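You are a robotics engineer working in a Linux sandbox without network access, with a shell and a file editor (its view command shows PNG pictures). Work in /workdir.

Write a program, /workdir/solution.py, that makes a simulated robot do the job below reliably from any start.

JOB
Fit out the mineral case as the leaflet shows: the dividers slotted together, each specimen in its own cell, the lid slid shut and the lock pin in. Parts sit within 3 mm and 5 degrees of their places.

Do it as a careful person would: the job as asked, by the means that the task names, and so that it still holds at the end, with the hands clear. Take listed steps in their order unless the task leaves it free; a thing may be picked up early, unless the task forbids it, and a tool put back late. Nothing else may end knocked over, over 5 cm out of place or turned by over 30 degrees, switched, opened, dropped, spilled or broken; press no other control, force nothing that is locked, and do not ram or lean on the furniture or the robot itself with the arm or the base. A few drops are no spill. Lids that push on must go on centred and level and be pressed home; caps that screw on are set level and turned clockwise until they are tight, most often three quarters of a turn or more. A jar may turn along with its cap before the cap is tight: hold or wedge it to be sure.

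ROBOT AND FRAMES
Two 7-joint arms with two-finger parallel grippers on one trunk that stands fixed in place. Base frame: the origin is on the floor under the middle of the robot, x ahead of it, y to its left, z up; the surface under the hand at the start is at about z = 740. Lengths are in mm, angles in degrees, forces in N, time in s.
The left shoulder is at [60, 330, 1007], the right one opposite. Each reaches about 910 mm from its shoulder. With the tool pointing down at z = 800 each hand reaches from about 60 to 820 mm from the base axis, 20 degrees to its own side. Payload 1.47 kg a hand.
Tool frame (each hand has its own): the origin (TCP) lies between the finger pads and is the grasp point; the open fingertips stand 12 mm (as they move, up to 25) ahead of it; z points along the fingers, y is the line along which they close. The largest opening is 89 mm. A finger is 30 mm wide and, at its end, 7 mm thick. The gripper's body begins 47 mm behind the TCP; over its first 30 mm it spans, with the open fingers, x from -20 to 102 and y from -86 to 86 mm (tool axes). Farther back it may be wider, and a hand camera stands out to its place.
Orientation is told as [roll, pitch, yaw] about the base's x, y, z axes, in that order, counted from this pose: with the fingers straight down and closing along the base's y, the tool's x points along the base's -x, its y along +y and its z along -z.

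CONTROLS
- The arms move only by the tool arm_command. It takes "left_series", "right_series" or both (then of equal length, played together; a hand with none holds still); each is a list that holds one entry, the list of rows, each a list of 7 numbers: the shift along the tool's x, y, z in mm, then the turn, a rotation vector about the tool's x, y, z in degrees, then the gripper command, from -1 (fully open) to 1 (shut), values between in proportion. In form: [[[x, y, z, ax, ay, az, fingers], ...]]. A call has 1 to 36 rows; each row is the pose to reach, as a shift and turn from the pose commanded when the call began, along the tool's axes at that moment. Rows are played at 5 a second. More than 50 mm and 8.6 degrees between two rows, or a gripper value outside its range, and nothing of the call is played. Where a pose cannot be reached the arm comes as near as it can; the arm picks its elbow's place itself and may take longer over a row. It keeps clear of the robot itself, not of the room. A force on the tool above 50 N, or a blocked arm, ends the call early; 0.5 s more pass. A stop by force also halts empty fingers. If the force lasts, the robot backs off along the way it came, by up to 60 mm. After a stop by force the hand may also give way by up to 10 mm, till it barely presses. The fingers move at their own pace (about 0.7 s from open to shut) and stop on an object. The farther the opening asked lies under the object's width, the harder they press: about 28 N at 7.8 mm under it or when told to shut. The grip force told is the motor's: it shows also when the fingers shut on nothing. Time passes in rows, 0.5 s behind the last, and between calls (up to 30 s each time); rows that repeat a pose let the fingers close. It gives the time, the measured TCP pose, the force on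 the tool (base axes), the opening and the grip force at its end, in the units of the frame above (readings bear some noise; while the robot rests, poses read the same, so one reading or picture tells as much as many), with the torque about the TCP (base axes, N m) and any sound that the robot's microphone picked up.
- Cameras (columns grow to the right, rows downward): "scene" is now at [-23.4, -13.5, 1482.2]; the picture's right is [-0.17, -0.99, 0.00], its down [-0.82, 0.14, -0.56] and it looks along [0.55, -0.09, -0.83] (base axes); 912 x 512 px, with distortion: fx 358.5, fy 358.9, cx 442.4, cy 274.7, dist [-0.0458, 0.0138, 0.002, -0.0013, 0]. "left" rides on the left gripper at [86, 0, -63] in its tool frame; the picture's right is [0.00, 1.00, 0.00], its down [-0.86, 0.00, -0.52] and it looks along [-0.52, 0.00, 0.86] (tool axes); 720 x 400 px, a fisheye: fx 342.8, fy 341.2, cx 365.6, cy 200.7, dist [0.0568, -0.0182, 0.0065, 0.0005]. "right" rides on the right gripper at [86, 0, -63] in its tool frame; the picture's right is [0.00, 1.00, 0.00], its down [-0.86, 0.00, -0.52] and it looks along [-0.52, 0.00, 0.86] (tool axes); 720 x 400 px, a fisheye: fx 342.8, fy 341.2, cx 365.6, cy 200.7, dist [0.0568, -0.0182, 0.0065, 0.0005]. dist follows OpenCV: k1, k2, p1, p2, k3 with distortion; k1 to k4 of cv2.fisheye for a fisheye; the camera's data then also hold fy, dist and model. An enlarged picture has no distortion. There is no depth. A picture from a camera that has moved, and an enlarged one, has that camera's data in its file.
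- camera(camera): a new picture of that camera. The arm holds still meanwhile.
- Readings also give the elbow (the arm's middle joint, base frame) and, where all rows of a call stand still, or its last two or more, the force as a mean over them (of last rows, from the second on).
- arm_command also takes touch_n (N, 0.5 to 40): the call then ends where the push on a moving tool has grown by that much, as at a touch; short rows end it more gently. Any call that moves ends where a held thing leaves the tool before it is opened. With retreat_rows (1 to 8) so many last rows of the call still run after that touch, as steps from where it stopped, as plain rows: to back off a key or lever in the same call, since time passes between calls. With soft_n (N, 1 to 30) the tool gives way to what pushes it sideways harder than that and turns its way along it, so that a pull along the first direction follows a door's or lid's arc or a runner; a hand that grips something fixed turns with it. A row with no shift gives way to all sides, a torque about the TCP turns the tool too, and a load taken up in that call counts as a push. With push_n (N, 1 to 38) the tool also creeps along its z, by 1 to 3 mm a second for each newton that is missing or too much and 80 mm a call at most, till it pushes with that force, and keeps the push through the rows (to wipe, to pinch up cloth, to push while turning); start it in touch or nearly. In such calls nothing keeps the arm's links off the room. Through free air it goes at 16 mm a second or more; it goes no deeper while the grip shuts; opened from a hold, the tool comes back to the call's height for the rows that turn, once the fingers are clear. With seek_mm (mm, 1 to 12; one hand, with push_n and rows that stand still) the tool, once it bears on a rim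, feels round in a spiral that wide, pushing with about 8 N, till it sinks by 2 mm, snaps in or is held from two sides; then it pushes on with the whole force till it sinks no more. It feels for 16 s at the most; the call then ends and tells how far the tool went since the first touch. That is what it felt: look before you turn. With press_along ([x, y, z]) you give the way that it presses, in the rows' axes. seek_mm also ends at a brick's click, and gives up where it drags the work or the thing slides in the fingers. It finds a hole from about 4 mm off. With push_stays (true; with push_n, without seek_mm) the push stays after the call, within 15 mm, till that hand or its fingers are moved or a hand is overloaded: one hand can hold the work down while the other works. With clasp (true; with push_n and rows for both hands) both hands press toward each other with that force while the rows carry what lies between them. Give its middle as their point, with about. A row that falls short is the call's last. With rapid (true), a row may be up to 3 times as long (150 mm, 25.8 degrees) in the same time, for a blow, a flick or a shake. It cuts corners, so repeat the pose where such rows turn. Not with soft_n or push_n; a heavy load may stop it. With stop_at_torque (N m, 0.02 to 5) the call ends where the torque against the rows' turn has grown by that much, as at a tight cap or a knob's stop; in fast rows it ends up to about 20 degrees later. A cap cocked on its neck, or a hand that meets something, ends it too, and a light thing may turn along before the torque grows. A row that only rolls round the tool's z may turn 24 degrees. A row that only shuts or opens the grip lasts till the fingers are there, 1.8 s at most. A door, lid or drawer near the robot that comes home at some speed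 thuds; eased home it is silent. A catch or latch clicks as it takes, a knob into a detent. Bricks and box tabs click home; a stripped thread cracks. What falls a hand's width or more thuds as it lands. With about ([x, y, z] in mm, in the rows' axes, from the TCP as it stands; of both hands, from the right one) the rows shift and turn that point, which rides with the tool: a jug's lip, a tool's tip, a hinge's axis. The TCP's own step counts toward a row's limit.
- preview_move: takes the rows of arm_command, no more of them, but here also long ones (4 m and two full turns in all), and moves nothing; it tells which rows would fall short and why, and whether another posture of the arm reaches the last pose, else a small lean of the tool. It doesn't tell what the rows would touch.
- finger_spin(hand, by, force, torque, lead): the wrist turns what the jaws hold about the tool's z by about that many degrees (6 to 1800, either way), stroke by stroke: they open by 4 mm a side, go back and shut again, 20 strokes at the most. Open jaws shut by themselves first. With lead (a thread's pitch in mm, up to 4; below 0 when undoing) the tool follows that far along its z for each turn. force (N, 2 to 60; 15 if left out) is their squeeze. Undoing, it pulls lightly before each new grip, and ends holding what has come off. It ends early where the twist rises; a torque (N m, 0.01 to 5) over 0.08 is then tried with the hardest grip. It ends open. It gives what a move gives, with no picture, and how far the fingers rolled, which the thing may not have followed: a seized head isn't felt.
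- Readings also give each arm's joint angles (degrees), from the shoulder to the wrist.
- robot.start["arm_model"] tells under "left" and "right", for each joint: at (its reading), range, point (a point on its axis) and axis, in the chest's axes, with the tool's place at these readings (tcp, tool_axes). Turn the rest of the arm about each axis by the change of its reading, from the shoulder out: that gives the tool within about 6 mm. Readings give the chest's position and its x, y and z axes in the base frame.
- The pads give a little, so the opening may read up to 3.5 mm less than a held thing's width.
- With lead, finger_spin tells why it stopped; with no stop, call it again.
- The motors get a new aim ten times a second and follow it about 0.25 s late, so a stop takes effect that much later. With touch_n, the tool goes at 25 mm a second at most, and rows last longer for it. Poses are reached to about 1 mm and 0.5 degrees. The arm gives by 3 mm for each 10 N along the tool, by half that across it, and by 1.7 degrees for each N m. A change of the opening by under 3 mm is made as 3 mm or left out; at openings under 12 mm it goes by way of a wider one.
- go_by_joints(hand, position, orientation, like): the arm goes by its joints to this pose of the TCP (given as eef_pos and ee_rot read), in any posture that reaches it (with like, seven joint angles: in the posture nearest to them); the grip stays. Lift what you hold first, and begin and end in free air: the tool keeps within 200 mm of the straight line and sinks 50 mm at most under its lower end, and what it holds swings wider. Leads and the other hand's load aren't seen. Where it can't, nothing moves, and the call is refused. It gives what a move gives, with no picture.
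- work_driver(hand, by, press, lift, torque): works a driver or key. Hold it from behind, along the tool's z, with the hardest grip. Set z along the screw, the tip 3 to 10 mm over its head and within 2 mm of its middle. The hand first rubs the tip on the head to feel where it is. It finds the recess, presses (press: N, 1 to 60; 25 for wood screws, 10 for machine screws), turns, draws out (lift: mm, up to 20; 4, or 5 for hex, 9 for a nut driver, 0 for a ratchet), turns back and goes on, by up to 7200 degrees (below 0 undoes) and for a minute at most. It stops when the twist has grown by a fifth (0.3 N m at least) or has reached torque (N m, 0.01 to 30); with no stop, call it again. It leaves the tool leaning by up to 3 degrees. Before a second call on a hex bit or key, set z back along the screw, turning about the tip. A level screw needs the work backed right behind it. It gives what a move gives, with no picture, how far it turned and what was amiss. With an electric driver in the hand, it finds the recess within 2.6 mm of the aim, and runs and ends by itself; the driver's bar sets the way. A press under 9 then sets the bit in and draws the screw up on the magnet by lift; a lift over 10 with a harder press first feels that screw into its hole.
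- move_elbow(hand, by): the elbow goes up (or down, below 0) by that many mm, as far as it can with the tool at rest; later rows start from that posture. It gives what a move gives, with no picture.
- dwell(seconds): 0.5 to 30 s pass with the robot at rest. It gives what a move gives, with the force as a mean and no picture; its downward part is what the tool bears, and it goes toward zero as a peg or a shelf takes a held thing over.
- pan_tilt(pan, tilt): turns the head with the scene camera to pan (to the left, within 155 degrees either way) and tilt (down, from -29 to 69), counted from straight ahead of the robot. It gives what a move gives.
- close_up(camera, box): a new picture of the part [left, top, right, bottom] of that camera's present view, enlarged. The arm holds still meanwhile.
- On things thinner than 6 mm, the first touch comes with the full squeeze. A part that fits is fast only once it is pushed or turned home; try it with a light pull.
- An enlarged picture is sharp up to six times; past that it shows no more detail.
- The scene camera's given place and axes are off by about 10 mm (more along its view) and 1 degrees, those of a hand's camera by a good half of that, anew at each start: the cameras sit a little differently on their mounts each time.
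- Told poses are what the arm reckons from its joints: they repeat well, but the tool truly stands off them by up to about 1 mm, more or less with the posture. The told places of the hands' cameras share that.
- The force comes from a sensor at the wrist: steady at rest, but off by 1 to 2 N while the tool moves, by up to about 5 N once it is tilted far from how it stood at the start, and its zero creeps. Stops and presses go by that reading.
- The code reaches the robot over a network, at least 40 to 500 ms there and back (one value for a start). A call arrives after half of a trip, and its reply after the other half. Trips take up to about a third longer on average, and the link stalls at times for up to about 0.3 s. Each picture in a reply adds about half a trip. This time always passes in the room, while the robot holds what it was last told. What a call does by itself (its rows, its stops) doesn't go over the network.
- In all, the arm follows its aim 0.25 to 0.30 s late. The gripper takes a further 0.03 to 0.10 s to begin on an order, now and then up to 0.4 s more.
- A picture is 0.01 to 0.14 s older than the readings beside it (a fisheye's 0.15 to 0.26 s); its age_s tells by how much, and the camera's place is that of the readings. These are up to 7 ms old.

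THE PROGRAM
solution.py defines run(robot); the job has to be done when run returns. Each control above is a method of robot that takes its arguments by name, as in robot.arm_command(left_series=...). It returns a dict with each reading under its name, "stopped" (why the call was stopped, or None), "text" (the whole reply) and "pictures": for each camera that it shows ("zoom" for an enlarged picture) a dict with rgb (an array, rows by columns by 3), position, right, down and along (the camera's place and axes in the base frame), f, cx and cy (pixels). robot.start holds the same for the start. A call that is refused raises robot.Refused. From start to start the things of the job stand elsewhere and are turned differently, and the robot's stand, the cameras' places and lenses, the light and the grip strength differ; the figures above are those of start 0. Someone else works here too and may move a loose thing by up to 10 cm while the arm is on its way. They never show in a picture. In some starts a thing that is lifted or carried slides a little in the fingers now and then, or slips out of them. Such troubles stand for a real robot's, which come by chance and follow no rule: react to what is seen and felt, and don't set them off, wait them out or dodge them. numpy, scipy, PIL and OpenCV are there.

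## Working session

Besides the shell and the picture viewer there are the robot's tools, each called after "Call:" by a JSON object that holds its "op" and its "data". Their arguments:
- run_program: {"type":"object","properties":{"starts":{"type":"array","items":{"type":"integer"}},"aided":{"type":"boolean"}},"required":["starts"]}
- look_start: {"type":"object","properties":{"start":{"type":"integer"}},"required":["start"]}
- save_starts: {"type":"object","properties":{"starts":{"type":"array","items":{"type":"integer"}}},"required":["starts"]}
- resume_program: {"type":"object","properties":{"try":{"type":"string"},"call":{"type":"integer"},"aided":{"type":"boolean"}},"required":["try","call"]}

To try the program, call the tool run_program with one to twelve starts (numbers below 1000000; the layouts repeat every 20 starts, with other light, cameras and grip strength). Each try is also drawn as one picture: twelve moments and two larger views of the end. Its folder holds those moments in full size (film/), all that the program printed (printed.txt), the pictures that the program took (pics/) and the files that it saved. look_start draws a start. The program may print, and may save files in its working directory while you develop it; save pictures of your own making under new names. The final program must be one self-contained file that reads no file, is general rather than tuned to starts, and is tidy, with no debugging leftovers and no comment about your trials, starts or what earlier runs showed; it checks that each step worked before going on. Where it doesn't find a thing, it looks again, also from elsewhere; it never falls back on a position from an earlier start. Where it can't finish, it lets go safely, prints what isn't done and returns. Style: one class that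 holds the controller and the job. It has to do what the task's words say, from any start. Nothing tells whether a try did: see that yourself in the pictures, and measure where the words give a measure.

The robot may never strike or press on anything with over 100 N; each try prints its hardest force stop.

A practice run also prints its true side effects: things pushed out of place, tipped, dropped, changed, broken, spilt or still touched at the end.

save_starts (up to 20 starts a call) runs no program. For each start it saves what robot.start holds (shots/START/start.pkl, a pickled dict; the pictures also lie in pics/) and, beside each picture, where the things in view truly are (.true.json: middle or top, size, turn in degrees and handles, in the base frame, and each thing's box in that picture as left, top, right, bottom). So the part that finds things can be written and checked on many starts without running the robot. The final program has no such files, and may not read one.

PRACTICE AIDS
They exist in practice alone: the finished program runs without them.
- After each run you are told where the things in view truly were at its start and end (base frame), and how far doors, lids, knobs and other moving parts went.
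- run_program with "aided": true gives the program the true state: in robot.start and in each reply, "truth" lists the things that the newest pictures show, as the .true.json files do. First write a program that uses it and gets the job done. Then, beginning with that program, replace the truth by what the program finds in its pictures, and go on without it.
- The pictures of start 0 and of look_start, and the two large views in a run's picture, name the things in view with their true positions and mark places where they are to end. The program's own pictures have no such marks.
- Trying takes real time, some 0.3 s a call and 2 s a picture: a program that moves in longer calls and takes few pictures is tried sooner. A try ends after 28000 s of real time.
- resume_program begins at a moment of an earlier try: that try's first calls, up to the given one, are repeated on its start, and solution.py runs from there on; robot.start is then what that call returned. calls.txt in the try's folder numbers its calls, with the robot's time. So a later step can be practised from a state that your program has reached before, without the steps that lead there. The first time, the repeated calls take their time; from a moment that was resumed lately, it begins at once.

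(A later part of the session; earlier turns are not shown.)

```bash
cd /workdir; cat src/00_head.py src/10_init.py src/20_motion.py src/25_hands.py
```

```text
"""Fits out the mineral case: dividers, twelve specimens, sliding lid and lock pin.

Every part is found by fitting a model of its edges to the pictures. The hand cameras are
calibrated on the case, each part is looked at just before it is gripped and again in the
fingers, and each step is checked by touch or sight before the next one begins.

Poses are 4 x 4 matrices in mm, angles are in degrees. A part's frame has its origin on its
underside. The case's x points to the low wall that the lid enters over, its y to the back.
"""
from types import SimpleNamespace

import cv2
import numpy as np
from numpy.linalg import inv, norm
from scipy import fft, ndimage
from scipy.optimize import linear_sum_assignment
from scipy.sparse import csgraph, csr_matrix
from scipy.spatial.transform import Rotation


def rot(axis, angle):
    matrix = np.eye(4)
    matrix[:3, :3] = Rotation.from_euler(axis, angle, degrees=True).as_matrix()
    return matrix


def shift(x, y, z):
    matrix = np.eye(4)
    matrix[:3, 3] = x, y, z
    return matrix


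def nudge(step):
    """The pose for a shift and a rotation vector."""
    matrix = shift(*step[:3])
    matrix[:3, :3] = Rotation.from_rotvec(step[3:6], degrees=True).as_matrix()
    return matrix


def step_of(pose):
    return np.r_[pose[:3, 3], Rotation.from_matrix(pose[:3, :3]).as_rotvec(degrees=True)]


def apply(pose, points):
    return np.asarray(points, float) @ pose[:3, :3].T + pose[:3, 3]


def wrap(angle):
    return (angle + 180.0) % 360.0 - 180.0


def swing_of(pose):
    """The rotation vector that leans the pose's z from the vertical to where it points."""
    axis = np.cross((0.0, 0.0, np.copysign(1.0, pose[2, 2])), pose[:3, 2])
    return axis * tilt_of(pose) / max(norm(axis), 1e-9)


def yaw_of(pose):
    """The turn about the vertical that is left when the lean is taken out."""
    upright = nudge(np.r_[0, 0, 0, -swing_of(pose)]) @ pose
    return np.degrees(np.arctan2(-upright[0, 1], upright[1, 1]))


def tilt_of(pose):
    return np.degrees(np.arccos(np.clip(abs(pose[2, 2]), 0.0, 1.0)))


def flat(x, y, z, yaw):
    return shift(x, y, z) @ rot("z", yaw)


def tool_at(x, y, z, yaw, lean=0.0):
    """The tool pointing down; a positive lean raises the camera's side."""
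    return flat(x, y, z, yaw) @ rot("y", 180.0 + lean)


def grips(x, y, z, turns, leans=(0,)):
    """Tool poses in a part's frame with this point of it 4 mm inside the pads' ends.
    A leaning finger takes it near its lower corner, which so stays off the ground."""
    return [tool_at(x, y, z, turn, lean) @ shift(np.clip(lean / 4.0, -7.5, 7.5), 0, -21)
            for lean in leans for turn in turns]


def corners(x, y, z=0.0):
    return np.array([(a, b, z) for a in x for b in y], float)


TABLE = 740.0
CRUISE = TABLE + 105.0
MAP_X, MAP_Y = np.arange(120.0, 1000.0, 5.0), np.arange(-900.0, 700.0, 5.0)
CARD_SLOPE = 0.5

SHOULDER = {"right": np.array([60.0, -330.0, 1007.0]), "left": np.array([60.0, 330.0, 1007.0])}
HOME = {hand: (tool_at(400, at[1], 1000, 180), (0, -27, 0, 137, 0, 70, 0)) for hand, at in SHOULDER.items()}
PARKED = {"left": (tool_at(200, 640, 1050, 240), (-66, -27, 0, 129, 0, 78, -6)),
          "right": (tool_at(250, -560, 1050, 180), (0, -46, -34, 133, -24, 87, -24))}
WRIST_BACK, WRIST_SIDE, STRETCH, ROLL_LIMIT = 247.0, 76.0, (130.0, 634.0), 160.0
HAND = np.vstack([corners((-15, 15), (-30, 30), 25), corners((-30, 30), (-75, 75), -47),
                  corners((105,), (-30, 30), -47), corners((-50, 50), (-50, 50), -150)])
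CAMERA_MOUNT = shift(86.0, 0.0, -63.0) @ rot("xyz", [-31.1, 0.0, 90.0])
FULL_GAP = 88.8
FINGERTIP = ([0.0, 6.5, 22.0, 44.0, 66.0, 89.0], [24.1, 24.8, 25.2, 23.6, 19.7, 13.0])

FLOOR, LEDGE, RIM = 7.0, 41.0, 51.0
CASE_OUTLINE = corners((-122.5, 122.5), (-92, 92))
PITCH, GRID_X = 54.0, -3.5
HOLE_X, HANDLE_TOP, LID_NOSE = 114.5, 18.0, -117.0
PIN_HEAD, PIN_SHAFT = 14.8, 27.5
PIN_SEAT = shift(HOLE_X, 0.0, LEDGE + HANDLE_TOP) @ rot("y", 90.0)
# The way of the lid's nose into the grooves: x, y, height, dip and skew. One corner goes in first
# and is laid against its wall, which leaves the other one room to follow.
LID_ENTRY = ((135, -5, 5, 1.5, 5), (122.5, -5, 5, 1.5, 5), (122.5, 2.5, 5, 1.5, 5), (111, 1.5, 5, 1.5, 0),
             (111, 0.5, -3, 1.5, 0), (97, 0, -2, 1.2, 0), (80, 0, -1, 0.8, 0), (50, 0, 0, 0.4, 0),
             (20, 0, 0.3, 0.1, 0), (-40, 0, 0.4, 0, 0), (-100, 0, 0.4, 0, 0))
DIVIDER_LENGTH = {"long": 218.0, "short": 164.0}
DIVIDER_HEIGHT, BASE_TOP = 20.0, 6.0
DIVIDER_SEATS = [("long", flat(GRID_X, y * PITCH, FLOOR, 0.0)) for y in (0.5, -0.5)] + [
    ("short", flat(GRID_X + x * PITCH, 0.0, FLOOR, 90.0)) for x in (-1, 0, 1)]
NOTCHES = {"long": (-PITCH, 0.0, PITCH), "short": (-PITCH / 2.0, PITCH / 2.0)}
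RAILS = [(x - 8, x + 8, -45, 45, -7, 7) for x in (-60, 60)]
WALL_TOPS = {"long": flat(-10.0, 87.5, RIM, 0.0), "short": flat(-118.0, 0.0, RIM, 90.0)}
KEY = [["pyrite", "malachite", "quartz", "garnet"],
       ["lapis", "calcite", "obsidian", "sulphur"],
       ["amethyst", "galena", "rhodonite", "amazonite"]]
CELLS = {name: shift(GRID_X + (column - 1.5) * PITCH, (1 - row) * PITCH, FLOOR)
         for row, names in enumerate(KEY) for column, name in enumerate(names)}

# Each mineral's red, green and blue, as logarithms of their ratios to those of its white base.
COLOURS = {"pyrite": (-0.26, -0.48, -1.21), "malachite": (-1.33, -0.45, -0.83), "quartz": (0.13, 0.15, 0.22),
           "garnet": (-0.56, -1.55, -1.5), "lapis": (-0.85, -0.59, 0.06), "calcite": (0.24, -0.03, -0.75),
           "obsidian": (-1.4, -1.4, -1.4), "sulphur": (0.05, -0.03, -1.36), "amethyst": (-0.51, -0.86, -0.2),
           "galena": (-0.9, -0.9, -0.85), "rhodonite": (0.17, -0.25, -0.07), "amazonite": (-0.48, 0.07, 0.08)}

# The labels' capitals are 30 units wide, but for these.
LETTER_WIDTHS = {"I": 16, "M": 39, "P": 25, "S": 23, **dict.fromkeys("GHOQ", 32), **dict.fromkeys("ELT", 28)}

# Grips, the better ones first. A specimen goes into its cell with the fingers closing from front to back.
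SQUARE_GRIPS = grips(0, 2, 16, (0, 180))
SPECIMEN_GRIPS = (grips(0, 2, 16, (0, 180), (0, 10, 20, -15, 30)) + grips(0, 2, 16, (90, 270), (0, 10, 20, -15, 30))
                  + grips(0, 2, 16, range(0, 360, 30), (30, 40)))
# Grips on a specimen that has slipped, each with its opening and the angle at which it sets the specimen down.
# One that has fallen over is taken by its base's edges and stood up so far that it drops back onto its base.
STRAY_GRIPS = [(grip, opening, 0) for opening in (46.0, 39.0, 34.0) for grip in grips(0, 0, 16, (0, 90, 180, 270), (0, 20, -20, 40))] + [
    (grips(5, 0, 4, (turn,), (side * lean,))[0], 58.0, lean - most)
    for turn, side, most in ((0, 1, 50), (180, -1, 30)) for lean in (70, 80, 90, 100)]
DIVIDER_GRIP = {kind: grips(75.0 - length / 2.0, 0, 10, (0,))[0] for kind, length in DIVIDER_LENGTH.items()}
LID_GRIPS = grips(HOLE_X, 0, 10, (-90, 90)) + grips(HOLE_X, 0, 12, (-90, 90), (10, 20, -10))
WALL_GRIPS = grips(-118, 0, RIM - 6, (90, 270)) + [grip for y in (-87.5, 87.5)
                                                   for grip in grips(0, y, RIM - 6, (0, 180))]
PIN_GRIPS = grips(-7, 0, -1, (180, 0))
LEANING_PIN_GRIP = tool_at(-7, 0, 0, 180, 50) @ shift(9, 0, -17)

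# The left tool as it takes the end of a divider that lies level in the air along the base's y.
HANDOVER = shift(430.0, 50.0, 930.0) @ rot("x", 90.0)
BEFORE_HANDOVER = (HANDOVER @ shift(0, 0, -200), (-26, 20, 0, 132, 67, 102, -65))

# Ways to turn a colour into one value in which a part is brighter than what lies round it.
SHADES = {"wood on red": lambda tone: tone[..., 1], "wood on green": lambda tone: tone[..., 0] - tone[..., 1],
          "brass": lambda tone: 2.0 * (tone[..., 1] - tone[..., 2]),
          "white": lambda tone: 2.5 * tone.min(-1) - 1.5 * tone.max(-1)}

# How far a fit may move a pose: shifts along and turns about the part's own axes.
ON_TABLE = (10.0, 10.0, 0.0, 0.0, 0.0, 10.0)
NEARLY_LEVEL = (10.0, 10.0, 10.0, 1.0, 1.0, 10.0)
FLAT_ON_TABLE = (10.0, 10.0, 1.5, 0.0, 0.0, 10.0)


class MineralCaseJob:
    """The controller of both arms and the job that it does with them."""

    def __init__(self, robot):
        self.robot = robot
        self.reading = robot.start
        self.aim = {hand: self.told_pose(hand) for hand in SHOULDER}
        self.grip = {hand: self.gap(hand) for hand in SHOULDER}
        self.lens = dict(robot.start["pictures"])
        self.correction = {camera: np.zeros(7) for camera in ("scene", "left", "right")}
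        self.models = {"lid": self.lid_model(True), "lid in grooves": self.lid_model(False), "pin": self.pin_model(),
                       "base": self.specimen_model(False), "specimen": self.specimen_model(True),
                       "long": self.divider_model("long"), "short": self.divider_model("short")}
        self.words = {name: self.word_shape(self.printed(name)) for name in CELLS}
        self.active = None
        self.load = None
        self.occupied = self.to_cards = None
        self.case = None
        self.loose = {}
        self.sought, self.slips = None, {}
        self.rack, self.bumps = [], []
        self.random = np.random.default_rng(0)
        self.seated = []
        self.filled = []
        self.lid_on = self.pin_in = False

    @staticmethod
    def require(condition, complaint):
        if not condition:
            raise RuntimeError(complaint)

    # ---------------------------------------------------------------- motion

    def told_pose(self, hand):
        return (shift(*self.reading[f"{hand}_eef_pos"]) @ rot("xyz", self.reading[f"{hand}_ee_rot"])
                @ rot("y", 180.0))

    def gap(self, hand):
        return self.reading[f"{hand}_finger_gap"]

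    def force(self, hand):
        return np.array(self.reading.get(f"{hand}_mean force", self.reading[f"{hand}_force"]))

    @staticmethod
    def fingertip(gap):
        """How far the fingertips stand ahead of the TCP at this opening."""
        return float(np.interp(gap, *FINGERTIP))

    def play(self, hand, poses, gap=None, **options):
        """Sends the poses as rows. Tells whether all of them were reached."""
        if gap is not None:
            self.grip[hand] = gap
        fingers = float(np.clip(1.0 - 2.0 * self.grip[hand] / FULL_GAP, -1.0, 1.0))
        for first in range(0, len(poses), 36):
            batch = poses[first:first + 36]
            origin = inv(self.aim[hand])
            rows = [[*map(float, step_of(origin @ pose)), fingers] for pose in batch]
            self.reading = self.robot.arm_command(**{f"{hand}_series": [rows]}, **options)
            miss = step_of(inv(batch[-1]) @ self.told_pose(hand))
            short = bool(self.reading["stopped"]) or "out of reach" in self.reading["text"]
            adrift = norm(miss[:3]) > 8.0 or norm(miss[3:]) > 4.0
            self.aim[hand] = self.told_pose(hand) if short or adrift or "push_n" in options else batch[-1]
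            if short or (adrift and "push_n" not in options):
                return False
        return True

    @staticmethod
    def between(start, end, stride, turn=7.0):
        """Evenly spaced poses on the straight way from one pose to another."""
        way = step_of(inv(start) @ end)
        count = int(np.ceil(max(norm(way[:3]) / stride, norm(way[3:]) / turn, 1.0)))
        return [start @ nudge(way * k / count) for k in range(1, count + 1)]

    def move(self, hand, *goals, stride=30.0, turn=7.0, gap=None, **options):
        """Goes through the goals on straight lines."""
        poses = [self.aim[hand]]
        for goal in goals:
            poses += self.between(poses[-1], goal, stride, turn)
        return self.play(hand, poses[1:], gap, **options)

    def set_gap(self, hand, gap):
        self.play(hand, [self.aim[hand]] * 3, gap)
        return self.gap(hand)

    def rest(self, seconds=0.5):
        self.reading = self.robot.dwell(seconds=seconds)

    @staticmethod
    def bearing(hand, pose):
        offset = pose[:2, 3] - SHOULDER[hand][:2]
        return np.degrees(np.arctan2(offset[1], offset[0]))

    def roll(self, hand, pose):
        """The last joint's angle with the elbow up; it cannot pass through 180."""
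        return wrap(180.0 - yaw_of(pose) + self.bearing(hand, pose))

    def sweep(self, hand, start, end, stride):
        """Like between, but the tool leans and turns separately, the way round that the last joint allows."""
        turn = (self.bearing(hand, end) - self.roll(hand, end)
                - self.bearing(hand, start) + self.roll(hand, start))
        way, lean = end[:3, 3] - start[:3, 3], swing_of(end) - swing_of(start)
        count = int(np.ceil(max(norm(way) / stride, (abs(turn) + norm(lean)) / 8.0, 1.0)))
        return [nudge(np.r_[start[:3, 3] + way * part, swing_of(start) + lean * part])
                @ tool_at(0, 0, 0, yaw_of(start) + turn * part) for part in np.arange(1, count + 1) / count]

    def go_by_joints(self, hand, pose, like):
        angles = Rotation.from_matrix((pose @ rot("y", 180.0))[:3, :3]).as_euler("xyz", degrees=True)
        self.reading = self.robot.go_by_joints(hand=hand, position=pose[:3, 3].tolist(),
                                               orientation=angles.tolist(), like=list(like))
        self.aim[hand] = self.told_pose(hand)

    def travel(self, hand, goal, height, gap=None, stride=45.0):
        """Goes up to that height of the TCP if it is lower, across, and down to the goal."""
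        start = self.aim[hand]
        up, over = (shift(0, 0, max(0.0, height - pose[2, 3])) @ pose for pose in (start, goal))
        poses = self.between(start, up, 25.0) if up[2, 3] > start[2, 3] + 1.0 else []
        poses += self.sweep(hand, up, over, stride)
        if over[2, 3] > goal[2, 3] + 1.0:
            poses += self.between(over, goal, 25.0)
        if self.play(hand, poses, gap):
            return True
        return not self.reading["stopped"] and norm((goal - self.aim[hand])[:3, 3]) < 25.0 and self.move(hand, goal)

    def feel(self, hand, goal, force, stride=2.5):
        """Goes slowly toward the goal till it touches. Returns how far from it the tool stands."""
        self.move(hand, goal, stride=stride, touch_n=force)
        return norm(goal[:3, 3] - self.aim[hand][:3, 3])

    # ---------------------------------------------------------------- what the hands can do, and doing it

    def usable(self, hand, pose, spare=0.0):
        """Whether the arm reaches this pose with its elbow up, and the hand stays off the cards."""
        wrist = apply(pose, (0, 0, -WRIST_BACK)) - SHOULDER[hand]
        along = wrist @ pose[:3, 2]
        stretch = np.hypot(along, norm(wrist - along * pose[:3, 2]) - WRIST_SIDE)
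        return (STRETCH[0] + spare < stretch < STRETCH[1] - spare
                and abs(self.roll(hand, pose)) < ROLL_LIMIT - spare / 2.0
                and self.clear_of_cards(apply(pose, HAND), 5.0 + spare))

    def choose(self, options, poses, hands=tuple(SHOULDER), spare=0.0):
        """The first grip with which a hand can hold a part at all these poses, and that hand."""
        for grip in options:
            for hand in hands:
                if all(self.usable(hand, pose @ grip, spare) for pose in poses):
                    return hand, grip
        return None

    def viewpoint(self, hand, point, distance, turn=0.0, side=0.0, back=0.0):
        """A pose from which the hand's camera sees the point; the tool leans if the point is far."""
        target = shift(*point)
        for lean in (0, 10, 20, 30, 40, -15):
            pose = (target @ tool_at(0, 0, 0, 180.0 + self.bearing(hand, target), lean)
                    @ rot("z", turn) @ shift(back, side, -distance))
            if self.usable(hand, pose):
                return pose
        return None

    def park(self):
        """Takes the working arm out of the scene camera's view of the table."""
        if self.active:
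            self.travel(self.active, HOME[self.active][0], CRUISE)
            self.go_by_joints(self.active, *PARKED[self.active])
            self.active = None

    def use(self, hand):
        """One arm works at a time; the other one is parked."""
        if hand != self.active:
            self.park()
            self.map_table()
            self.go_by_joints(hand, *HOME[hand])
            self.active = hand

    def go(self, hand, pose, gap=None):
        """Takes the empty hand there; if the straight way is too far out, by way of its home."""
        self.use(hand)
        if not self.travel(hand, pose, CRUISE, gap):
            self.travel(hand, HOME[hand][0], CRUISE)
            self.require(self.travel(hand, pose, CRUISE), f"the {hand} hand did not get there")

    def grasp(self, hand, pose, widths, opening, slack=3.0):
        """Comes in along the fingers and shuts them on something within these widths."""
        self.move(hand, pose @ shift(0, 0, -25))
        short = self.feel(hand, pose, 5.0, 4.0)
        if short >= slack:
            half, tip = self.gap(hand) / 2.0 + 9.0, self.fingertip(self.gap(hand))
            self.bumps.append((self.aim[hand], [(-15, 15, -half, half, tip - 2.0, tip + 2.0)]))
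        self.require(short < slack, "the fingers met something on their way down")
        if short > 0.1:
            self.move(hand, self.aim[hand] @ shift(0, 0, -1))
        self.shut(hand, widths, opening)

    def shut(self, hand, widths, opening):
        self.require(widths[0] < self.set_gap(hand, 0.0) < widths[1], "the fingers missed it")
        self.load = SimpleNamespace(origin=self.aim[hand], opening=opening)

    def lift(self, hand, height=25.0):
        self.require(self.move(hand, shift(0, 0, height) @ self.aim[hand], stride=7.0), "it was lost as it was lifted")

    def carry(self, hand, pose):
        self.require(self.travel(hand, pose, CRUISE, stride=30.0) and self.gap(hand) > 1.5, "it was lost on the way")

    def release(self, hand, gap, retreat=60.0):
        self.set_gap(hand, gap)
        self.load = None
        start = self.aim[hand]
        self.play(hand, self.between(start, start @ shift(0, 0, -24), 8.0)
                  + self.between(start @ shift(0, 0, -24), start @ shift(0, 0, -retreat), 25.0))

    def set_down(self, hand, pose):
        """Carries the load to this pose of the tool and leaves it there, if it bears on the table."""
        self.carry(hand, pose @ shift(0, 0, -45))
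        self.feel(hand, pose @ shift(0, 0, -8), 4.0, 4.0)
        self.require(self.feel(hand, shift(0, 0, -2) @ pose, 3.0) < 20.0, "its place on the table is taken")
        self.release(hand, self.load.opening)
```

```bash
cd /workdir; cat src/60_table.py; cat drop.py; cat lab.py
```

```text
    # ---------------------------------------------------------------- the map of the table

    def map_table(self):
        """Marks all that is not bare felt, and measures the distances to the cards that stand behind."""
        points = self.lattice(np.eye(4), MAP_X, MAP_Y, TABLE)
        rgb = cv2.GaussianBlur(self.sample(self.look("scene"), points)[0], (0, 0), 0.8) + 10.0
        middle = (abs(points[..., 0] - 540.0) < 110.0) & (abs(points[..., 1]) < 350.0)
        tone = np.log(rgb / np.median(rgb[middle], 0))
        hue = tone - tone.mean(-1, keepdims=True)
        other = ndimage.binary_opening((norm(hue, axis=-1) > 0.13) | (tone.mean(-1) > 0.5), np.ones((2, 2)))
        patches, _ = ndimage.label(ndimage.binary_opening(~other, np.ones((3, 3))))
        self.occupied = ~np.isin(patches, patches[middle & (patches > 0)])
        if self.loose.get("lid"):
            self.occupied |= self.area(self.loose["lid"][0], 130.0, 94.0)
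        pale = ndimage.binary_fill_holes((tone[..., 2] > 0.6) & (points[..., 0] > 560.0) | (points[..., 0] > 990.0))
        self.to_cards = 5.0 * ndimage.distance_transform_edt(~ndimage.binary_opening(pale, np.ones((15, 15))))

    def area(self, pose, half_x, half_y):
        """The map's cells within a rectangle about this pose."""
        local = self.lattice(inv(pose), MAP_X, MAP_Y)
        return (abs(local[..., 0]) < half_x) & (abs(local[..., 1]) < half_y)

    @staticmethod
    def map_at(layer, points):
        rows, columns = (np.clip(np.round((points[..., k] - axis[0]) / 5.0).astype(int), 0, len(axis) - 1)
                         for k, axis in ((1, MAP_Y), (0, MAP_X)))
        return layer[rows, columns]

    def clear_of_cards(self, points, margin):
        """The cards lean back, so a point may lie the farther behind their feet the higher it is."""
        return self.map_at(self.to_cards, points - np.outer(points[:, 2] - TABLE, (CARD_SLOPE, 0, 0))).min() > margin

    def specimen_areas(self):
        return {name: self.area(poses[0], 33.0, 33.0) for name, poses in self.loose.items() if name in CELLS and poses}

    def free_spots(self, near, room, taken=False):
        """Spots of bare felt with that much room round them; the near and roomy ones come first."""
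        blocked = np.any([self.occupied | taken | self.area(self.case, 130.0, 100.0), *self.specimen_areas().values()], 0)
        clearance = 5.0 * ndimage.distance_transform_edt(np.pad(~blocked, 1))[1:-1:3, 1:-1:3]
        points = self.lattice(np.eye(4), MAP_X, MAP_Y, TABLE)[::3, ::3][clearance > room]
        cost = norm(points[:, :2] - near[:2], axis=1) - 4.0 * np.minimum(clearance[clearance > room], room + 25.0)
        return points[np.argsort(cost)]

    # ---------------------------------------------------------------- finding the parts

    def table_views(self):
        self.park()
        return [self.look("scene", corners((x - 190, x + 190), (y - 270, y + 270), TABLE))
                for x in (380, 680) for y in (320, -90, -500)]

    def survey(self):
        """Finds the case and all loose parts with the scene camera."""
        views = self.table_views()
        fit = self.find(self.case_model(), views, self.case, 130.0, np.arange(-30, 31, 2), 2.0)
        if norm(step_of(inv(self.case) @ fit.pose)) > 4.0:
            self.case = fit.pose
        left = [kind for number, (kind, _) in enumerate(DIVIDER_SEATS) if number not in self.seated]
        whole = flat(540.0, -100.0, TABLE, 0.0), (330.0, 680.0)
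        self.loose = {name: self.spot(name, views, *whole) for name in {*left, "pin", "lid"}}
        self.map_table()
        self.loose.update(self.spot_specimens([name for name in CELLS if name not in self.filled], views, *whole))

    def beside_case(self, pose, margin):
        x, y, _ = abs(apply(inv(self.case), pose[:3, 3]))
        return x > 122.5 + margin or y > 92.0 + margin

    def spot(self, name, views, frame, span):
        """Places where a part seems to lie, the likeliest first."""
        if name in CELLS:
            return self.spot_specimens([name], views, frame, span).get(name, [])
        model = self.models[name]
        if name == "lid":
            found = self.search(model, views, frame, span, np.arange(0, 360, 2), 2.5, 8, 60.0)
            least = 0.65 if self.lid_on else 0.5
            poses = [it.pose for it in found if self.beside_case(it.pose, 40.0) and it.match > least][:2]
            if name in self.slips and not self.lid_on:
                slip = self.slips[name]
                poses.append(self.leaning_lid(views, shift(*slip.point) @ rot("z", yaw_of(slip.loose[name][0]) + slip.turn), 220.0).pose)
            return poses
        frame = frame @ shift(0, 0, 7.0)
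        if name == "pin":
            turns = np.arange(0, 360, 10)
            found = [it for it in self.search(model, views, frame, span, turns, 1.5, 12, 40.0) if self.beside_case(it.pose, 0.0)]
            if name in self.slips:
                found += self.search(model, views, self.case @ shift(0, 0, LEDGE + 11.0), (110.0, 85.0), turns, 1.5, 3, 40.0)
            return [it.pose for it in sorted(found, key=lambda it: -it.match) if it.match > 0.35][:5]
        found = self.search(model, views, frame, span, np.arange(0, 180, 1.5), 1.5, 8, 20.0)
        return [it.pose for it in found if self.beside_case(it.pose, 10.0) and it.match > 0.45][:4]

    def spot_specimens(self, names, views, frame, span):
        """Finds specimens by their square bases and shares these names out among them by their colours."""
        model = self.models["base"]
        known = [poses[0] for name, poses in self.loose.items() if name in CELLS and name not in names and poses]
        found = [it for it in self.search(model, views, frame, span, np.arange(0, 90, 6), 1.5, 24, 55.0)
                 if it.match > 0.6 and self.beside_case(it.pose, 15.0) and self.map_at(self.to_cards, it.pose[:3, 3])
                 and all(norm((it.pose - other)[:2, 3]) > 20.0 for other in known)]
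        if not (found and names):
            return {}
        poses = [self.track(model, it.pose, views).pose for it in found]
        unlike = np.array([self.unlikeness(self.colour(views, pose), names) for pose in poses])
        cost = np.minimum(unlike, 6.0) + 0.05 * unlike - [[it.match] for it in found]
        return {names[column]: [self.label_to_front(views, poses[row], 1.55)]
                for row, column in zip(*linear_sum_assignment(cost))}

    def colour(self, views, pose):
        """A specimen's colour against that of its own base, which cancels the light's."""
        def values(points):
            return np.concatenate([rgb[shown] for rgb, shown in (self.sample(view, points) for view in views)] + [np.ones((1, 3))])

        across = np.linspace(-7.0, 7.0, 8)
        mineral = values(np.vstack([self.lattice(pose, across, across, z) for z in (10, 14, 18)]))
        base = values(np.vstack([self.lattice(pose @ rot("z", turn), np.linspace(-20, 20, 15), [20.0], BASE_TOP)
                                 for turn in (0, 90, 180, 270)]))
        return np.log((np.median(mineral, 0) + 10.0) / (np.percentile(base, 65, axis=0) + 10.0))

    @staticmethod
    def unlikeness(colour, names):
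        off = np.array([colour - COLOURS[name] for name in names])
        return np.hypot(norm(off - off.mean(1, keepdims=True), axis=1) / 0.12, off.mean(1) / 0.3)

    def label_to_front(self, views, pose, threshold):
        """Turns a specimen's pose so that the side with the print is its front. If no side
        shows print above the threshold, the label lies behind the mineral."""
        sides, prints = [pose @ rot("z", turn) for turn in (0, 90, 180, 270)], []
        strip = self.lattice(np.eye(4), np.arange(-14.0, 14.1, 0.5), np.arange(-21.0, -16.9, 0.5), BASE_TOP)
        for side in sides:
            contrasts, seen = [], 0.0
            for view in views:
                tone, shown = self.sample(view, apply(side, strip), view.tone.mean(-1))
                shown &= ~self.hidden(strip.reshape(-1, 3), apply(inv(side), self.eye(view)[:3, 3]),
                                      [(-14, 14, -13, 15, BASE_TOP, 28)]).reshape(shown.shape)
                seen = max(seen, shown.mean())
                if shown.mean() > 0.4:
                    change = 100.0 * abs(tone[:, 2:] - tone[:, :-2]) / tone[:, 1:-1]
                    contrasts.append(np.percentile(change[shown[:, 1:-1]], 65))
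            prints.append(max(contrasts, default=threshold - 0.3 * seen))
        return sides[int(np.argmax(prints))]

    @staticmethod
    def printed(name):
        """A name as ink, much as its label bears it."""
        letters = []
        for letter in name.upper():
            glyph = cv2.putText(np.zeros((60, 60), np.uint8), letter, (5, 45), cv2.FONT_HERSHEY_TRIPLEX, 1.5, 255, 2)
            left, _, width, _ = cv2.boundingRect(glyph)
            letters.append(cv2.resize(glyph[:, left - 1:left + width + 1], (LETTER_WIDTHS.get(letter, 30), 60)))
        return np.hstack(letters) / np.float32(255.0)

    @staticmethod
    def word_shape(ink):
        """A word's pattern of ink, whatever its size, as a unit vector."""
        left, top, width, height = cv2.boundingRect((ink > 0.55).astype(np.uint8))
        ink = ink[top:top + max(height, 1), left:left + max(width, 1)]
        ink = cv2.GaussianBlur(cv2.resize(ink, (128, 16), interpolation=cv2.INTER_AREA), (0, 0), 1.5, sigmaY=1.0)
        ink = (ink - ink.mean(1, keepdims=True)).ravel()
        return ink / (norm(ink) + 1e-6)

    def read_label(self, view, pose):
        """The name on a specimen's label, or None if it cannot be read, and its pose with the label in front."""
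        strip = self.lattice(np.eye(4), np.arange(-18.4, 18.4, 0.2), np.arange(-16.6, -21.5, -0.2), BASE_TOP + 0.5)
        best = 0.55, None, self.label_to_front([view], pose, 6.0)
        for side in (pose @ rot("z", turn) for turn in (0, 90, 180, 270)):
            grey = self.sample(view, apply(side, strip))[0].mean(-1) + 1.0
            ink = 1.0 - grey / cv2.morphologyEx(grey, cv2.MORPH_CLOSE, np.ones((1, 25), np.uint8))
            shape = self.word_shape(ink / max(np.percentile(ink, 97), 0.1))
            best = max(best, *((shape @ word, name, side) for name, word in self.words.items()), key=lambda it: it[0])
        return best[1:]

    # ---------------------------------------------------------------- finding a part that has slipped

    def obstacles(self):
        """The case, and the lid and the specimens on the table, each as a pose with boxes."""
        boxes = {"lid": self.models["lid"].boxes,
                 **dict.fromkeys(CELLS, [(-25, 25, -25, 25, 0, BASE_TOP), (-15, 15, -15, 15, 0, 30)])}
        return [(self.case, self.case_model().boxes + [(-120, 120, -90, 90, 0, FLOOR + 1.0)])] + [
            (poses[0], boxes[name]) for name, poses in self.loose.items() if name in boxes and poses]

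    def still_racked(self):
        """The rack's slots that have not been emptied, each as a pose with the box of the longest divider left."""
        slots = [self.rack[-1][0] @ shift(0, y, 0) for y in range(-120, 121, 30)]
        return [(slot, self.models[kind].boxes) for kind, _ in DIVIDER_SEATS[len(self.seated) + 1:][:1] for slot in slots
                if self.map_at(self.occupied, slot[:3, 3]) and all(norm((slot - pose)[:2, 3]) > 10.0 for pose, _ in self.rack)]

    def covered(self, points, things):
        """Which points lie in or under one of these things."""
        return np.any([self.hidden(apply(inv(at), points), apply(inv(at), (0, 0, 1e6)), boxes, -0.5)
                       for at, boxes in things], 0)

    def hindrance(self, pose, gap, things):
        """How many points of the hand, at this pose and opening, have something in their way down:
        one of the things, the rack's rails, or what the fingers have met before."""
        things = things + self.rack + self.bumps
        tip, half = self.fingertip(gap), gap / 2.0
        side = np.vstack([corners(np.arange(-15, 16, 5), half + np.array(out), tip - up)
                          for out, up in (((0, 3, 6), 0), ((9, 12), 8), ((0, 12), 25), ((25,), 48), ((45,), 58))])
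        points = apply(pose, np.vstack([side, side * (1, -1, 1), corners(np.arange(-20, 106, 25), (-30, 0, 30), -47)]))
        return (self.covered(points, things) | (points[:, 2] < TABLE - 1.0)).sum()

    def views_round(self, slip):
        """Close-ups from four sides of where a part slipped, with the obstacles screened off."""
        views, circle = [], [apply(flat(*slip.point, turn), (160, 0, 0)) for turn in range(0, 360, 30)]
        for turn in (135, 45, -45, -135):
            if (pose := self.viewpoint(slip.hand, slip.point, 190.0, turn, back=50.0)) is not None:
                self.go(slip.hand, pose, FULL_GAP)
                views.append(self.look(slip.hand, circle, 0.0))
                views[-1].screens += self.obstacles()
        return views

    def strays(self, model, views, shade, point):
        """The fits of a plate that may be the part that slipped near this point, the best first."""
        if len(views) < 2:
            return []
        shades = [shade(view.tone) - np.median(shade(view.tone)) for view in views]
        tints = [np.clip(2.0 * image / np.percentile(image, 99.0), 0.0, 1.0) for image in shades]
        seated = [(self.case @ seat, [(-DIVIDER_LENGTH[kind] / 2.0, DIVIDER_LENGTH[kind] / 2.0, -5, 5, 0, DIVIDER_HEIGHT)])
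                  for kind, seat in DIVIDER_SEATS[:len(self.seated)]]
        fits = self.polish(model, views, tints, self.roam(model, views, tints, point), self.obstacles() + seated)
        return [fit for fit in fits if fit.score > 0.55 and self.clear_of_cards(apply(fit.pose, model.points), 5.0)]

    def sunk(self, views, cell):
        """The pose of a specimen that has dropped to the green floor of this cell, or None."""
        model = self.models["base"]
        fit = self.track(model, self.case @ cell, views, (3, 3, 3, 10, 10, 3), 2.0)
        ring = apply(fit.pose, model.points[None] * (0.85, 0.85, 0.0) + (0, 0, BASE_TOP))
        rgb = np.vstack([rgb[shown] for rgb, shown in (self.sample(view, ring) for view in views)])
        pale = (rgb[:, 0] > 0.85 * rgb[:, 1]).sum() > 0.8 * len(rgb)
        low = tilt_of(fit.pose) < 5.0 and fit.pose[2, 3] < TABLE + FLOOR + 3.0
        return self.label_to_front(views, fit.pose, 6.0) if pale and low and fit.score > 0.7 and fit.seen > 60 else None

    def leaning_lid(self, views, pose, span):
        """The best fit near this pose of a lid that may have come down on something."""
        rests = [shift(0, 0, z) for z in (0.0, 13.0, RIM)] + [
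            shift(0, 0, 2.0 * tilt) @ rot("z", way) @ rot("x", tilt) @ rot("z", -way)
            for tilt in (4, 9, 15) for way in range(0, 360, 45)]
        for reach, turns in ((span, np.arange(-40, 41, 2)), (25.0, np.arange(-4, 5, 2))):
            level = flat(*pose[:2, 3], TABLE, yaw_of(pose))
            fit = max((self.find(self.models["lid"], views, level @ rest, reach, turns, 2.5, 2, (10, 10, 10, 5, 5, 5))
< truncated lines 238-246 >
...elf.sample(view, self.lattice(plate, *[np.arange(-19.0, 20.0)] * 2, 2.0), view.tone.mean(-1))
        plain = shown.mean() > 0.3 and np.percentile(abs(tone[shown] / np.median(tone[shown]) - 1.0), 85) < 0.08
        pose = plate @ rot("x", 180.0 * plain) @ shift(0, 0, -4)
        return max((pose @ rot("z", turn) for turn in (0, 90, 180, 270)), key=lambda pose: pose[2, 0])

    # ---------------------------------------------------------------- going to a part

    def candidates(self, name):
        """Where to look for a part: where it was seen, where a new survey sees it, and where
        the hands' cameras see it from above."""
        yield from list(self.loose.get(name, []))
        self.survey()
        yield from list(self.loose.get(name, []))
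        behind = self.case[:2, 3] + (150.0, 0.0)
        for x, y in [behind] + [(x, y) for y in (-550, -200, 100, 380) for x in (420, 640)]:
            for hand in SHOULDER if y < 0 else reversed(SHOULDER):
                if (pose := self.viewpoint(hand, (x, y, TABLE), 220.0)) is not None:
                    self.go(hand, pose, FULL_GAP)
                    yield from self.spot(name, [self.look(hand)], flat(x - 30.0, y, TABLE, 0.0), (170.0, 260.0))[:1]
                    break

    def inspect(self, hand, name, pose):
        """A part's exact pose from a close-up, or None if it is not about there. If a specimen's label
        bears another name, the two have been mistaken for each other, and the other's place is returned."""
        model = self.models["base" if name in CELLS else name]
        view = self.look(hand, np.vstack([apply(shift(*offset) @ pose, model.points)
                                          for offset in corners((-15, 15), (-15, 15))]))
        if name in DIVIDER_LENGTH:
            fit = self.find(model, [view], pose, (25.0, 14.0), np.arange(-3, 3.1, 1), 1.0, spread=FLAT_ON_TABLE)
        elif name == "lid":
            fit = self.find(model, [view], pose, 25.0, np.arange(-4, 4.1, 1), 1.5, spread=FLAT_ON_TABLE)
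            if fit.score < 0.8 and name in self.slips:
                fit = max(fit, self.leaning_lid([view], pose, 40.0), key=lambda fit: fit.score)
        else:
            fit = self.find(model, [view], pose, 22.0, np.arange(-20, 21, 4), 1.0,
                            spread=ON_TABLE if name == "pin" else FLAT_ON_TABLE)
        if fit.score < (0.8 if name == "long" else 0.7):
            return None
        read, pose = self.read_label(view, fit.pose) if name in CELLS else (None, fit.pose)
        if read in (None, name):
            return pose
        self.loose[name], self.loose[read] = self.loose.get(read, []), [pose]
        return next((other for other in self.loose[name] if norm((other - pose)[:2, 3]) > 20.0), None)

    def approach(self, name, plan, opening, distance):
        """Brings a hand over a part. plan names the hand and the grip for a pose of the part."""
        self.sought = name
        for pose in self.candidates(name):
            for _ in range(4):
                if (choice := plan(pose)) is None:
                    break
                hand, grip = choice
                self.go(hand, pose @ grip @ shift(0, 0, -distance), opening)
                expected, pose = pose, self.inspect(hand, name, pose)
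                if pose is None:
                    break
                if norm(step_of(inv(expected) @ pose)) < 15.0:
                    others = [other for other in self.loose.get(name, []) if norm((other - pose)[:2, 3]) > 20.0]
                    self.loose[name] = [pose] + others
                    if name in CELLS:
                        self.slips.pop(name, None)
                    return hand, grip, pose
        raise RuntimeError("it is nowhere to be seen within reach")

from lab import *
class Drop(Lab):
    """opens the fingers part way through a carry"""
    drop_at=None
    def carry(s,hand,pose):
        if s.armed(hand): s.drop_at=s.rng.uniform(*s.window)
        return super().carry(hand,pose)
    def armed(s,hand): return False
    window=(0,1)
    def play(s,hand,poses,gap=None,**o):
        if s.drop_at is None: return super().play(hand,poses,gap,**o)
        k=int(s.drop_at*len(poses)) if s.drop_at<1 else int(s.drop_at); s.drop_at=None
        k=min(k,len(poses)-1); batch=(poses+[poses[-1]]*5)[:k+5][:36]; org=inv(s.aim[hand]); f=1-2*(s.gap(hand)+12)/FULL_GAP
        rows=[[*map(float,step_of(org@p)),1.0 if i<k else f] for i,p in enumerate(batch)]
        s.log('DROP at row',k,'of',len(poses),batch[k]); s.dropped=batch[k]
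        s.robot.arm_command(**{hand+'_series':[rows]})
        s.reading=s.robot.arm_command(**{hand+'_series':[[[0,0,0,0,0,0,1.0]]*4]}); s.reading['stopped']='the held thing left the tool'; s.aim[hand]=s.told_pose(hand); return False
class Collect(Drop):
    def __init__(s,robot,mode):
        super().__init__(robot); s.rng=np.random.default_rng(int(robot.start['right_eef_pos'][0]*10)); s.mode=mode; s.want=False
    def armed(s,hand): w=s.want and s.load is not None; s.want=False; return w
    def attempt(s,step,*a):
        n=step.__name__
        if s.mode=='div' and n not in('prepare','seat_divider'): return False
        p={'seat_divider':0.8 if s.mode=='div' else 0,'place_specimen':0.75,'slide_lid':1,'lock_lid':0}.get(n,0)
        if s.rng.uniform()>=p: return super().attempt(step,*a)
        s.step=(n,a); s.want=True; s.dropped=None; s.log('===== drop',n,a,s.robot.n)
        try: step(*a)
        except RuntimeError as e:
            hand=s.active; s.let_go()
            if s.dropped is not None: s.views_round(s.slips[s.sought])
            if n=='place_specimen': s.loose.pop(a[0],None)
        return n!='slide_lid'
class Rescue(Drop):
    """drops each part once with probability p and lets the job recover"""
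    def __init__(s,robot,p,last=None,window=(0,1)):
        super().__init__(robot); s.rng=np.random.default_rng(int(robot.start['right_eef_pos'][0]*10)+1); s.p=p; s.want=False; s.last=last; s.window=window; s.over=False
    def armed(s,hand):
        w=s.want and s.load is not None
        if w: s.want=False
        return w
    def attempt(s,step,*a):
        n=step.__name__
        if s.over and n!=s.last: return False
        s.over=n==s.last
        s.want=s.rng.uniform()<s.p.get(n,0); return super().attempt(step,*a)
class Once(Drop):
    """drops at the given rows, one for each step that follows; stops after n steps"""
    def __init__(s,robot,rows,n): super().__init__(robot); s.rng=np.random.default_rng(0); s.rows=list(rows); s.left=n; s.want=False
    def armed(s,hand):
        w=s.want and s.load is not None
        if w: s.want=False
        return w
    def attempt(s,step,*a):
        if not (s.skip and s.skip!=(step.__name__,a)):
            if s.left==0: return False
            s.left-=1; r=s.rows.pop(0) if s.rows else None; s.want=r is not None; s.window=(r,r)
        return super().attempt(step,*a)
class Mid(Once):
    """resumes just after a loss"""
    def lost(s,hand,name,origin): s.pending=(hand,name,origin); return s
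    def _fire(s):
        p=vars(s).pop('pending',None)
        if p:
            s.active,s.sought=p[:2]; s.load=SimpleNamespace(origin=tool_at(*p[2]),opening=46.0); s.grip[p[0]]=0.0; s.aim={h:s.told_pose(h) for h in SHOULDER}
            raise RuntimeError('lost')
    def bring_case(s,*a): s._fire(); return super().bring_case(*a)
class Again(Drop):
    """drops n times in each of the named steps"""
    def __init__(s,robot,counts,window=(0.15,0.95),seed=0): super().__init__(robot); s.rng=np.random.default_rng(seed); s.counts=dict(counts); s.window=window; s.fresh=None
    def armed(s,hand):
        n=s.step[0]
        if s.load is None or s.counts.get(n,0)<=0 or s.rng.uniform()<0.3: return False
        s.counts[n]-=1; return True
    def leaning_lid(s,*a):
        s.depth+=1; t=time.time()
        try: r=super().leaning_lid(*a)
        finally: s.depth-=1
        s.log('LEAN',r.pose,'%.2f/%d %.0fs'%(r.score,r.seen,time.time()-t)); return r
import sys,time,pickle,traceback,os,copy; sys.path.insert(0,'/workdir')
import main
from main import *
np.set_printoptions(suppress=True,precision=2,linewidth=200)
def ps(P): return 'None' if P is None else '(%.1f %.1f %.1f | yaw %.2f tilt %.1f)'%(*P[:3,3],yaw_of(P),tilt_of(P))
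STATE=('correction','active','load','occupied','to_cards','case','loose','seated','filled','lid_on','pin_in','grip','slips','sought','rack','bumps')
class Tap:
    def __init__(s,robot): s.r=robot; s.n=0; s.f=open('log.txt','w',buffering=1); s.start=robot.start; s.Refused=robot.Refused; s.truth=robot.start.get('truth')
    def __getattr__(s,name):
        def call(**kw):
            s.n+=1; arg=' '.join('%s=%s'%(k.replace('_series',''),len(v[0]) if k.endswith('series') else (np.round(v,1).tolist() if isinstance(v,(list,float)) else v)) for k,v in kw.items() if k not in('orientation','like'))
            try: r=getattr(s.r,name)(**kw)
            except s.Refused as e: s.f.write(f'#{s.n} {name} {arg} REFUSED {e}\n'); raise
            s.truth=r.get('truth',s.truth)
            h=kw.get('hand') or ('left' if 'left_series' in kw else 'right' if 'right_series' in kw else s.job.active or 'right')
            if name=='dwell': pass
            elif name in('camera','close_up'): s.f.write(f'#{s.n} {name} {kw["camera"]}\n')
            elif h+'_eef_pos' in r:
                ex=[x for x in r['text'].split('\n') if not x.startswith(('left_','right_','chest','head','clock','stopped','right joints','left joints'))]
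                s.f.write(f"#{s.n} t{r['clock']} {name.replace('arm_command','')} {arg} -> {r[h+'_eef_pos']} {r[h+'_ee_rot']} F{r[h+'_force']} {'T'+str(r[h+'_torque']) if norm(r[h+'_force'])>2 else ''} gap {r[h+'_finger_gap']} q{np.round(r[h+'_joint angles']).astype(int).tolist()} {'STOP '+r['stopped'] if r['stopped'] else ''} {'EX '+str(ex) if ex else ''}\n")
            else: s.f.write(f"#{s.n} {name} {r['text'][:400]}\n")
            return r
        return call
class Lab(MineralCaseJob):
    def __init__(s,robot):
        if not robot.start.get('pictures',{}).keys()>={'scene','left','right'}: robot.start['pictures']={}
        super().__init__(Tap(robot)); s.robot.job=s; s.depth=0; s.skip=None; s.t0=time.time()
    def resume(s,run,call):
        st=pickle.load(open(f'/workdir/runs/{run}/state{call}.pkl','rb')); s.skip=st.pop('step'); vars(s).update(st); return s
    def log(s,*a): s.robot.f.write('   '+' '.join(ps(x) if getattr(x,'shape',0)==(4,4) else str(x) for x in a)+'\n')
    def view_of(s,camera,picture):
        v=super().view_of(camera,picture); v.n=s.robot.n; return v
    def look(s,*a,**k):
        v=super().look(*a,**k)
        d={k:x for k,x in vars(v).items() if k not in('rgb','tone')}; d['jpg']=cv2.imencode('.jpg',v.rgb.astype(np.uint8)[...,::-1],[1,95,cv2.IMWRITE_JPEG_SAMPLING_FACTOR,cv2.IMWRITE_JPEG_SAMPLING_FACTOR_444])[1]
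        d['state']={k:getattr(s,k) for k in('correction','case','seated','filled','lid_on','loose')}; d['truth']=s.robot.truth; d['by']=sys._getframe(1).f_code.co_name; d['step']=getattr(s,'step',None)
        with open('views.pkl','ab') as f: pickle.dump(d,f)
        return v
    def true(s,name): return [a for a in s.robot.truth or [] if name in a['name']]
    def fitlog(s,f,what,model,pose,a,k):
        by=sys._getframe(2).f_code.co_name; s.depth+=1
        try: r=f(*a,**k)
        finally: s.depth-=1
        if not s.depth and by not in('spot_specimens','<genexpr>','calibrate','measure') and not (by=='<listcomp>' and sys._getframe(3).f_code.co_name=='held_specimen') and by!='<listcomp>' and by not in('held_specimen','held_lid','held_divider'): s.log(what,by,ps(r.pose),'moved',step_of(inv(pose)@r.pose).round(1),'score %.2f/%d'%(r.score,r.seen))
        return r
    def track(s,model,pose,*a,**k): return s.fitlog(super().track,'track',model,pose,(model,pose,*a),k)
    def find(s,model,views,frame,*a,**k): return s.fitlog(super().find,'find',model,frame,(model,views,frame,*a),k)
    def sight_case(s,*a): r=super().sight_case(*a); s.log('sight',r.pose,'%.2f'%r.score); return r
    def align(s,h,seat,held,*a): r=super().align(h,seat,held,*a); s.log('held moved',step_of(inv(held)@r).round(1)); return r
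    def strays(s,*a):
        s.depth+=1
        try: r=super().strays(*a)
        finally: s.depth-=1
        s.log('ROAM',a[3].round(),' '.join('%.2f/%d %s %s;'%(f.score,f.seen,f.pose[:3,3].round(),Rotation.from_matrix(f.pose[:3,:3]).as_euler('xyz',degrees=True).round()) for f in r[:3])); return r
    def mineral_side(s,*a): r=super().mineral_side(*a); s.log('SIDE',r,'up' if r[2,2]>0 else 'DOWN'); return r
    def relay(s,n,h,g,p,*a,**k): s.log('relay',n,h,p@g,k); return super().relay(n,h,g,p,*a,**k)
    def held_lid(s,v,p): r=super().held_lid(v,p); s.log('held lid',step_of(inv(p)@r).round(1)); return r
    def feel(s,*a,**k): r=super().feel(*a,**k); s.log('feel',sys._getframe(1).f_code.co_name,'left %.1f'%r); return r
    def adjust_camera(s,c,*a): r=super().adjust_camera(c,*a); s.log('camera',c,s.correction[c],r); return r
    def survey(s): super().survey(); s.log('SURVEY',s.case,{k:[p[:2,3].round().tolist() for p in v[:1]] for k,v in s.loose.items()})
    def require(s,c,msg):
        if not c: s.log('TROUBLE',msg)
        super().require(c,msg)
    def attempt(s,step,*a):
        s.step=(step.__name__,a)
        if s.skip and s.skip!=s.step: return True
        s.skip=None
        s.log('=====',step.__name__,a,'after call',s.robot.n,'real %.0f'%(time.time()-s.t0))
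        pickle.dump({**{k:getattr(s,k) for k in STATE+('lens','aim')},'step':s.step},open(f'state{s.robot.n}.pkl','wb'))
        return super().attempt(step,*a)
    def run(s):
        try: super().run()
        except Exception: s.log(traceback.format_exc()); print(traceback.format_exc()[-400:]); return
        s.step=('end',()); s.look('scene',apply(s.case,1.2*CASE_OUTLINE)); c=s.true('case')
        if c:
            C=flat(*c[0]['centre'][:2],TABLE,c[0]['yaw']); out=[]
            for a in s.robot.truth[1:]:
                n=a['name'].split()[0]; p=apply(inv(C),a['centre'])
                if n in CELLS: out.append('%s %s %d'%(n[:3],(p-CELLS[n][:3,3]).round().astype(int).tolist(),wrap(a['yaw']-c[0]['yaw'])))
                else: out.append('%s %s'%(n[0],p.round().astype(int).tolist()))
            s.log('END','; '.join(out))
def load_views(run):
    V={}
    with open(run+'/views.pkl','rb') as f:
        while True:
            try: d=pickle.load(f)
            except EOFError: break
            V[d['n']]=Lazy(**d)
    return V
class Lazy(SimpleNamespace):
    def __getattr__(v,k):
        if k=='screens': v.screens=[(v.tool,MineralCaseJob.finger_boxes(MineralCaseJob,v.gap))] if v.tool is not None else []; return v.screens
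        if k not in('rgb','tone'): raise AttributeError(k)
        v.rgb=cv2.imdecode(v.jpg,1)[...,::-1].astype(np.float32); v.tone=cv2.GaussianBlur(np.sqrt(v.rgb+4.0),(0,0),0.9); return getattr(v,k)
```

```bash
cd /workdir; W=190 ./lg 032_start48 "." 400 | grep -n "lock_lid" | head; grep -n "TROUBLE\|DROP\|STOP\|close_up\|camera " runs/032_start48/log.txt | cut -c1-150 | sed -n 1,90p | awk 'NR>20' | head -50
```

```text
84:   ===== lock_lid () after call 61 real 132
89:#66 close_up scene
90:#67 close_up scene
91:#68 close_up scene
92:#69 close_up scene
94:#70 camera scene
96:#71 camera scene
99:#75 camera right
103:#78 close_up right
110:   DROP at row 5 of 14 (454.3 -335.4 845.0 | yaw -98.45 tilt 0.0)
113:   TROUBLE it was lost on the way
118:#89 close_up scene
119:#90 close_up scene
120:#91 close_up scene
121:#92 close_up scene
122:#93 close_up scene
123:#94 close_up scene
125:#95 camera scene
127:#96 close_up scene
128:#97 close_up scene
129:#98 close_up scene
130:#99 close_up scene
131:#100 close_up scene
132:#101 close_up scene
134:#102 camera scene
136:#103 camera scene
139:#107 camera right
143:#110 close_up right
146:#112 t1051.4  right=7 touch_n=5.0 -> [463.5, -291.8, 781.7] [0.2, 0.1, -32.9] F[-0.4, 1.6, 4.5] T[-0.08, -0.01, 0.0] gap 37.2 q[-6, 8, 11, 142, -3
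148:   TROUBLE the fingers met something on their way down
153:#117 close_up scene
154:#118 close_up scene
155:#119 close_up scene
156:#120 close_up scene
157:#121 close_up scene
158:#122 close_up scene
160:#123 camera scene
162:#124 close_up scene
163:#125 close_up scene
164:#126 close_up scene
165:#127 close_up scene
166:#128 close_up scene
167:#129 close_up scene
169:#130 camera scene
171:#131 camera scene
174:#135 camera right
178:#138 close_up right
181:#140 t1106.6  right=9 touch_n=5.0 -> [462.8, -292.3, 795.4] [0.1, -0.3, -33.0] F[-0.2, -0.8, 4.5] T[0.0, 0.03, 0.0] gap 35.1 q[-6, 6, 11, 143, -2,
183:   TROUBLE the fingers met something on their way down
188:#145 close_up scene
189:#146 close_up scene
```

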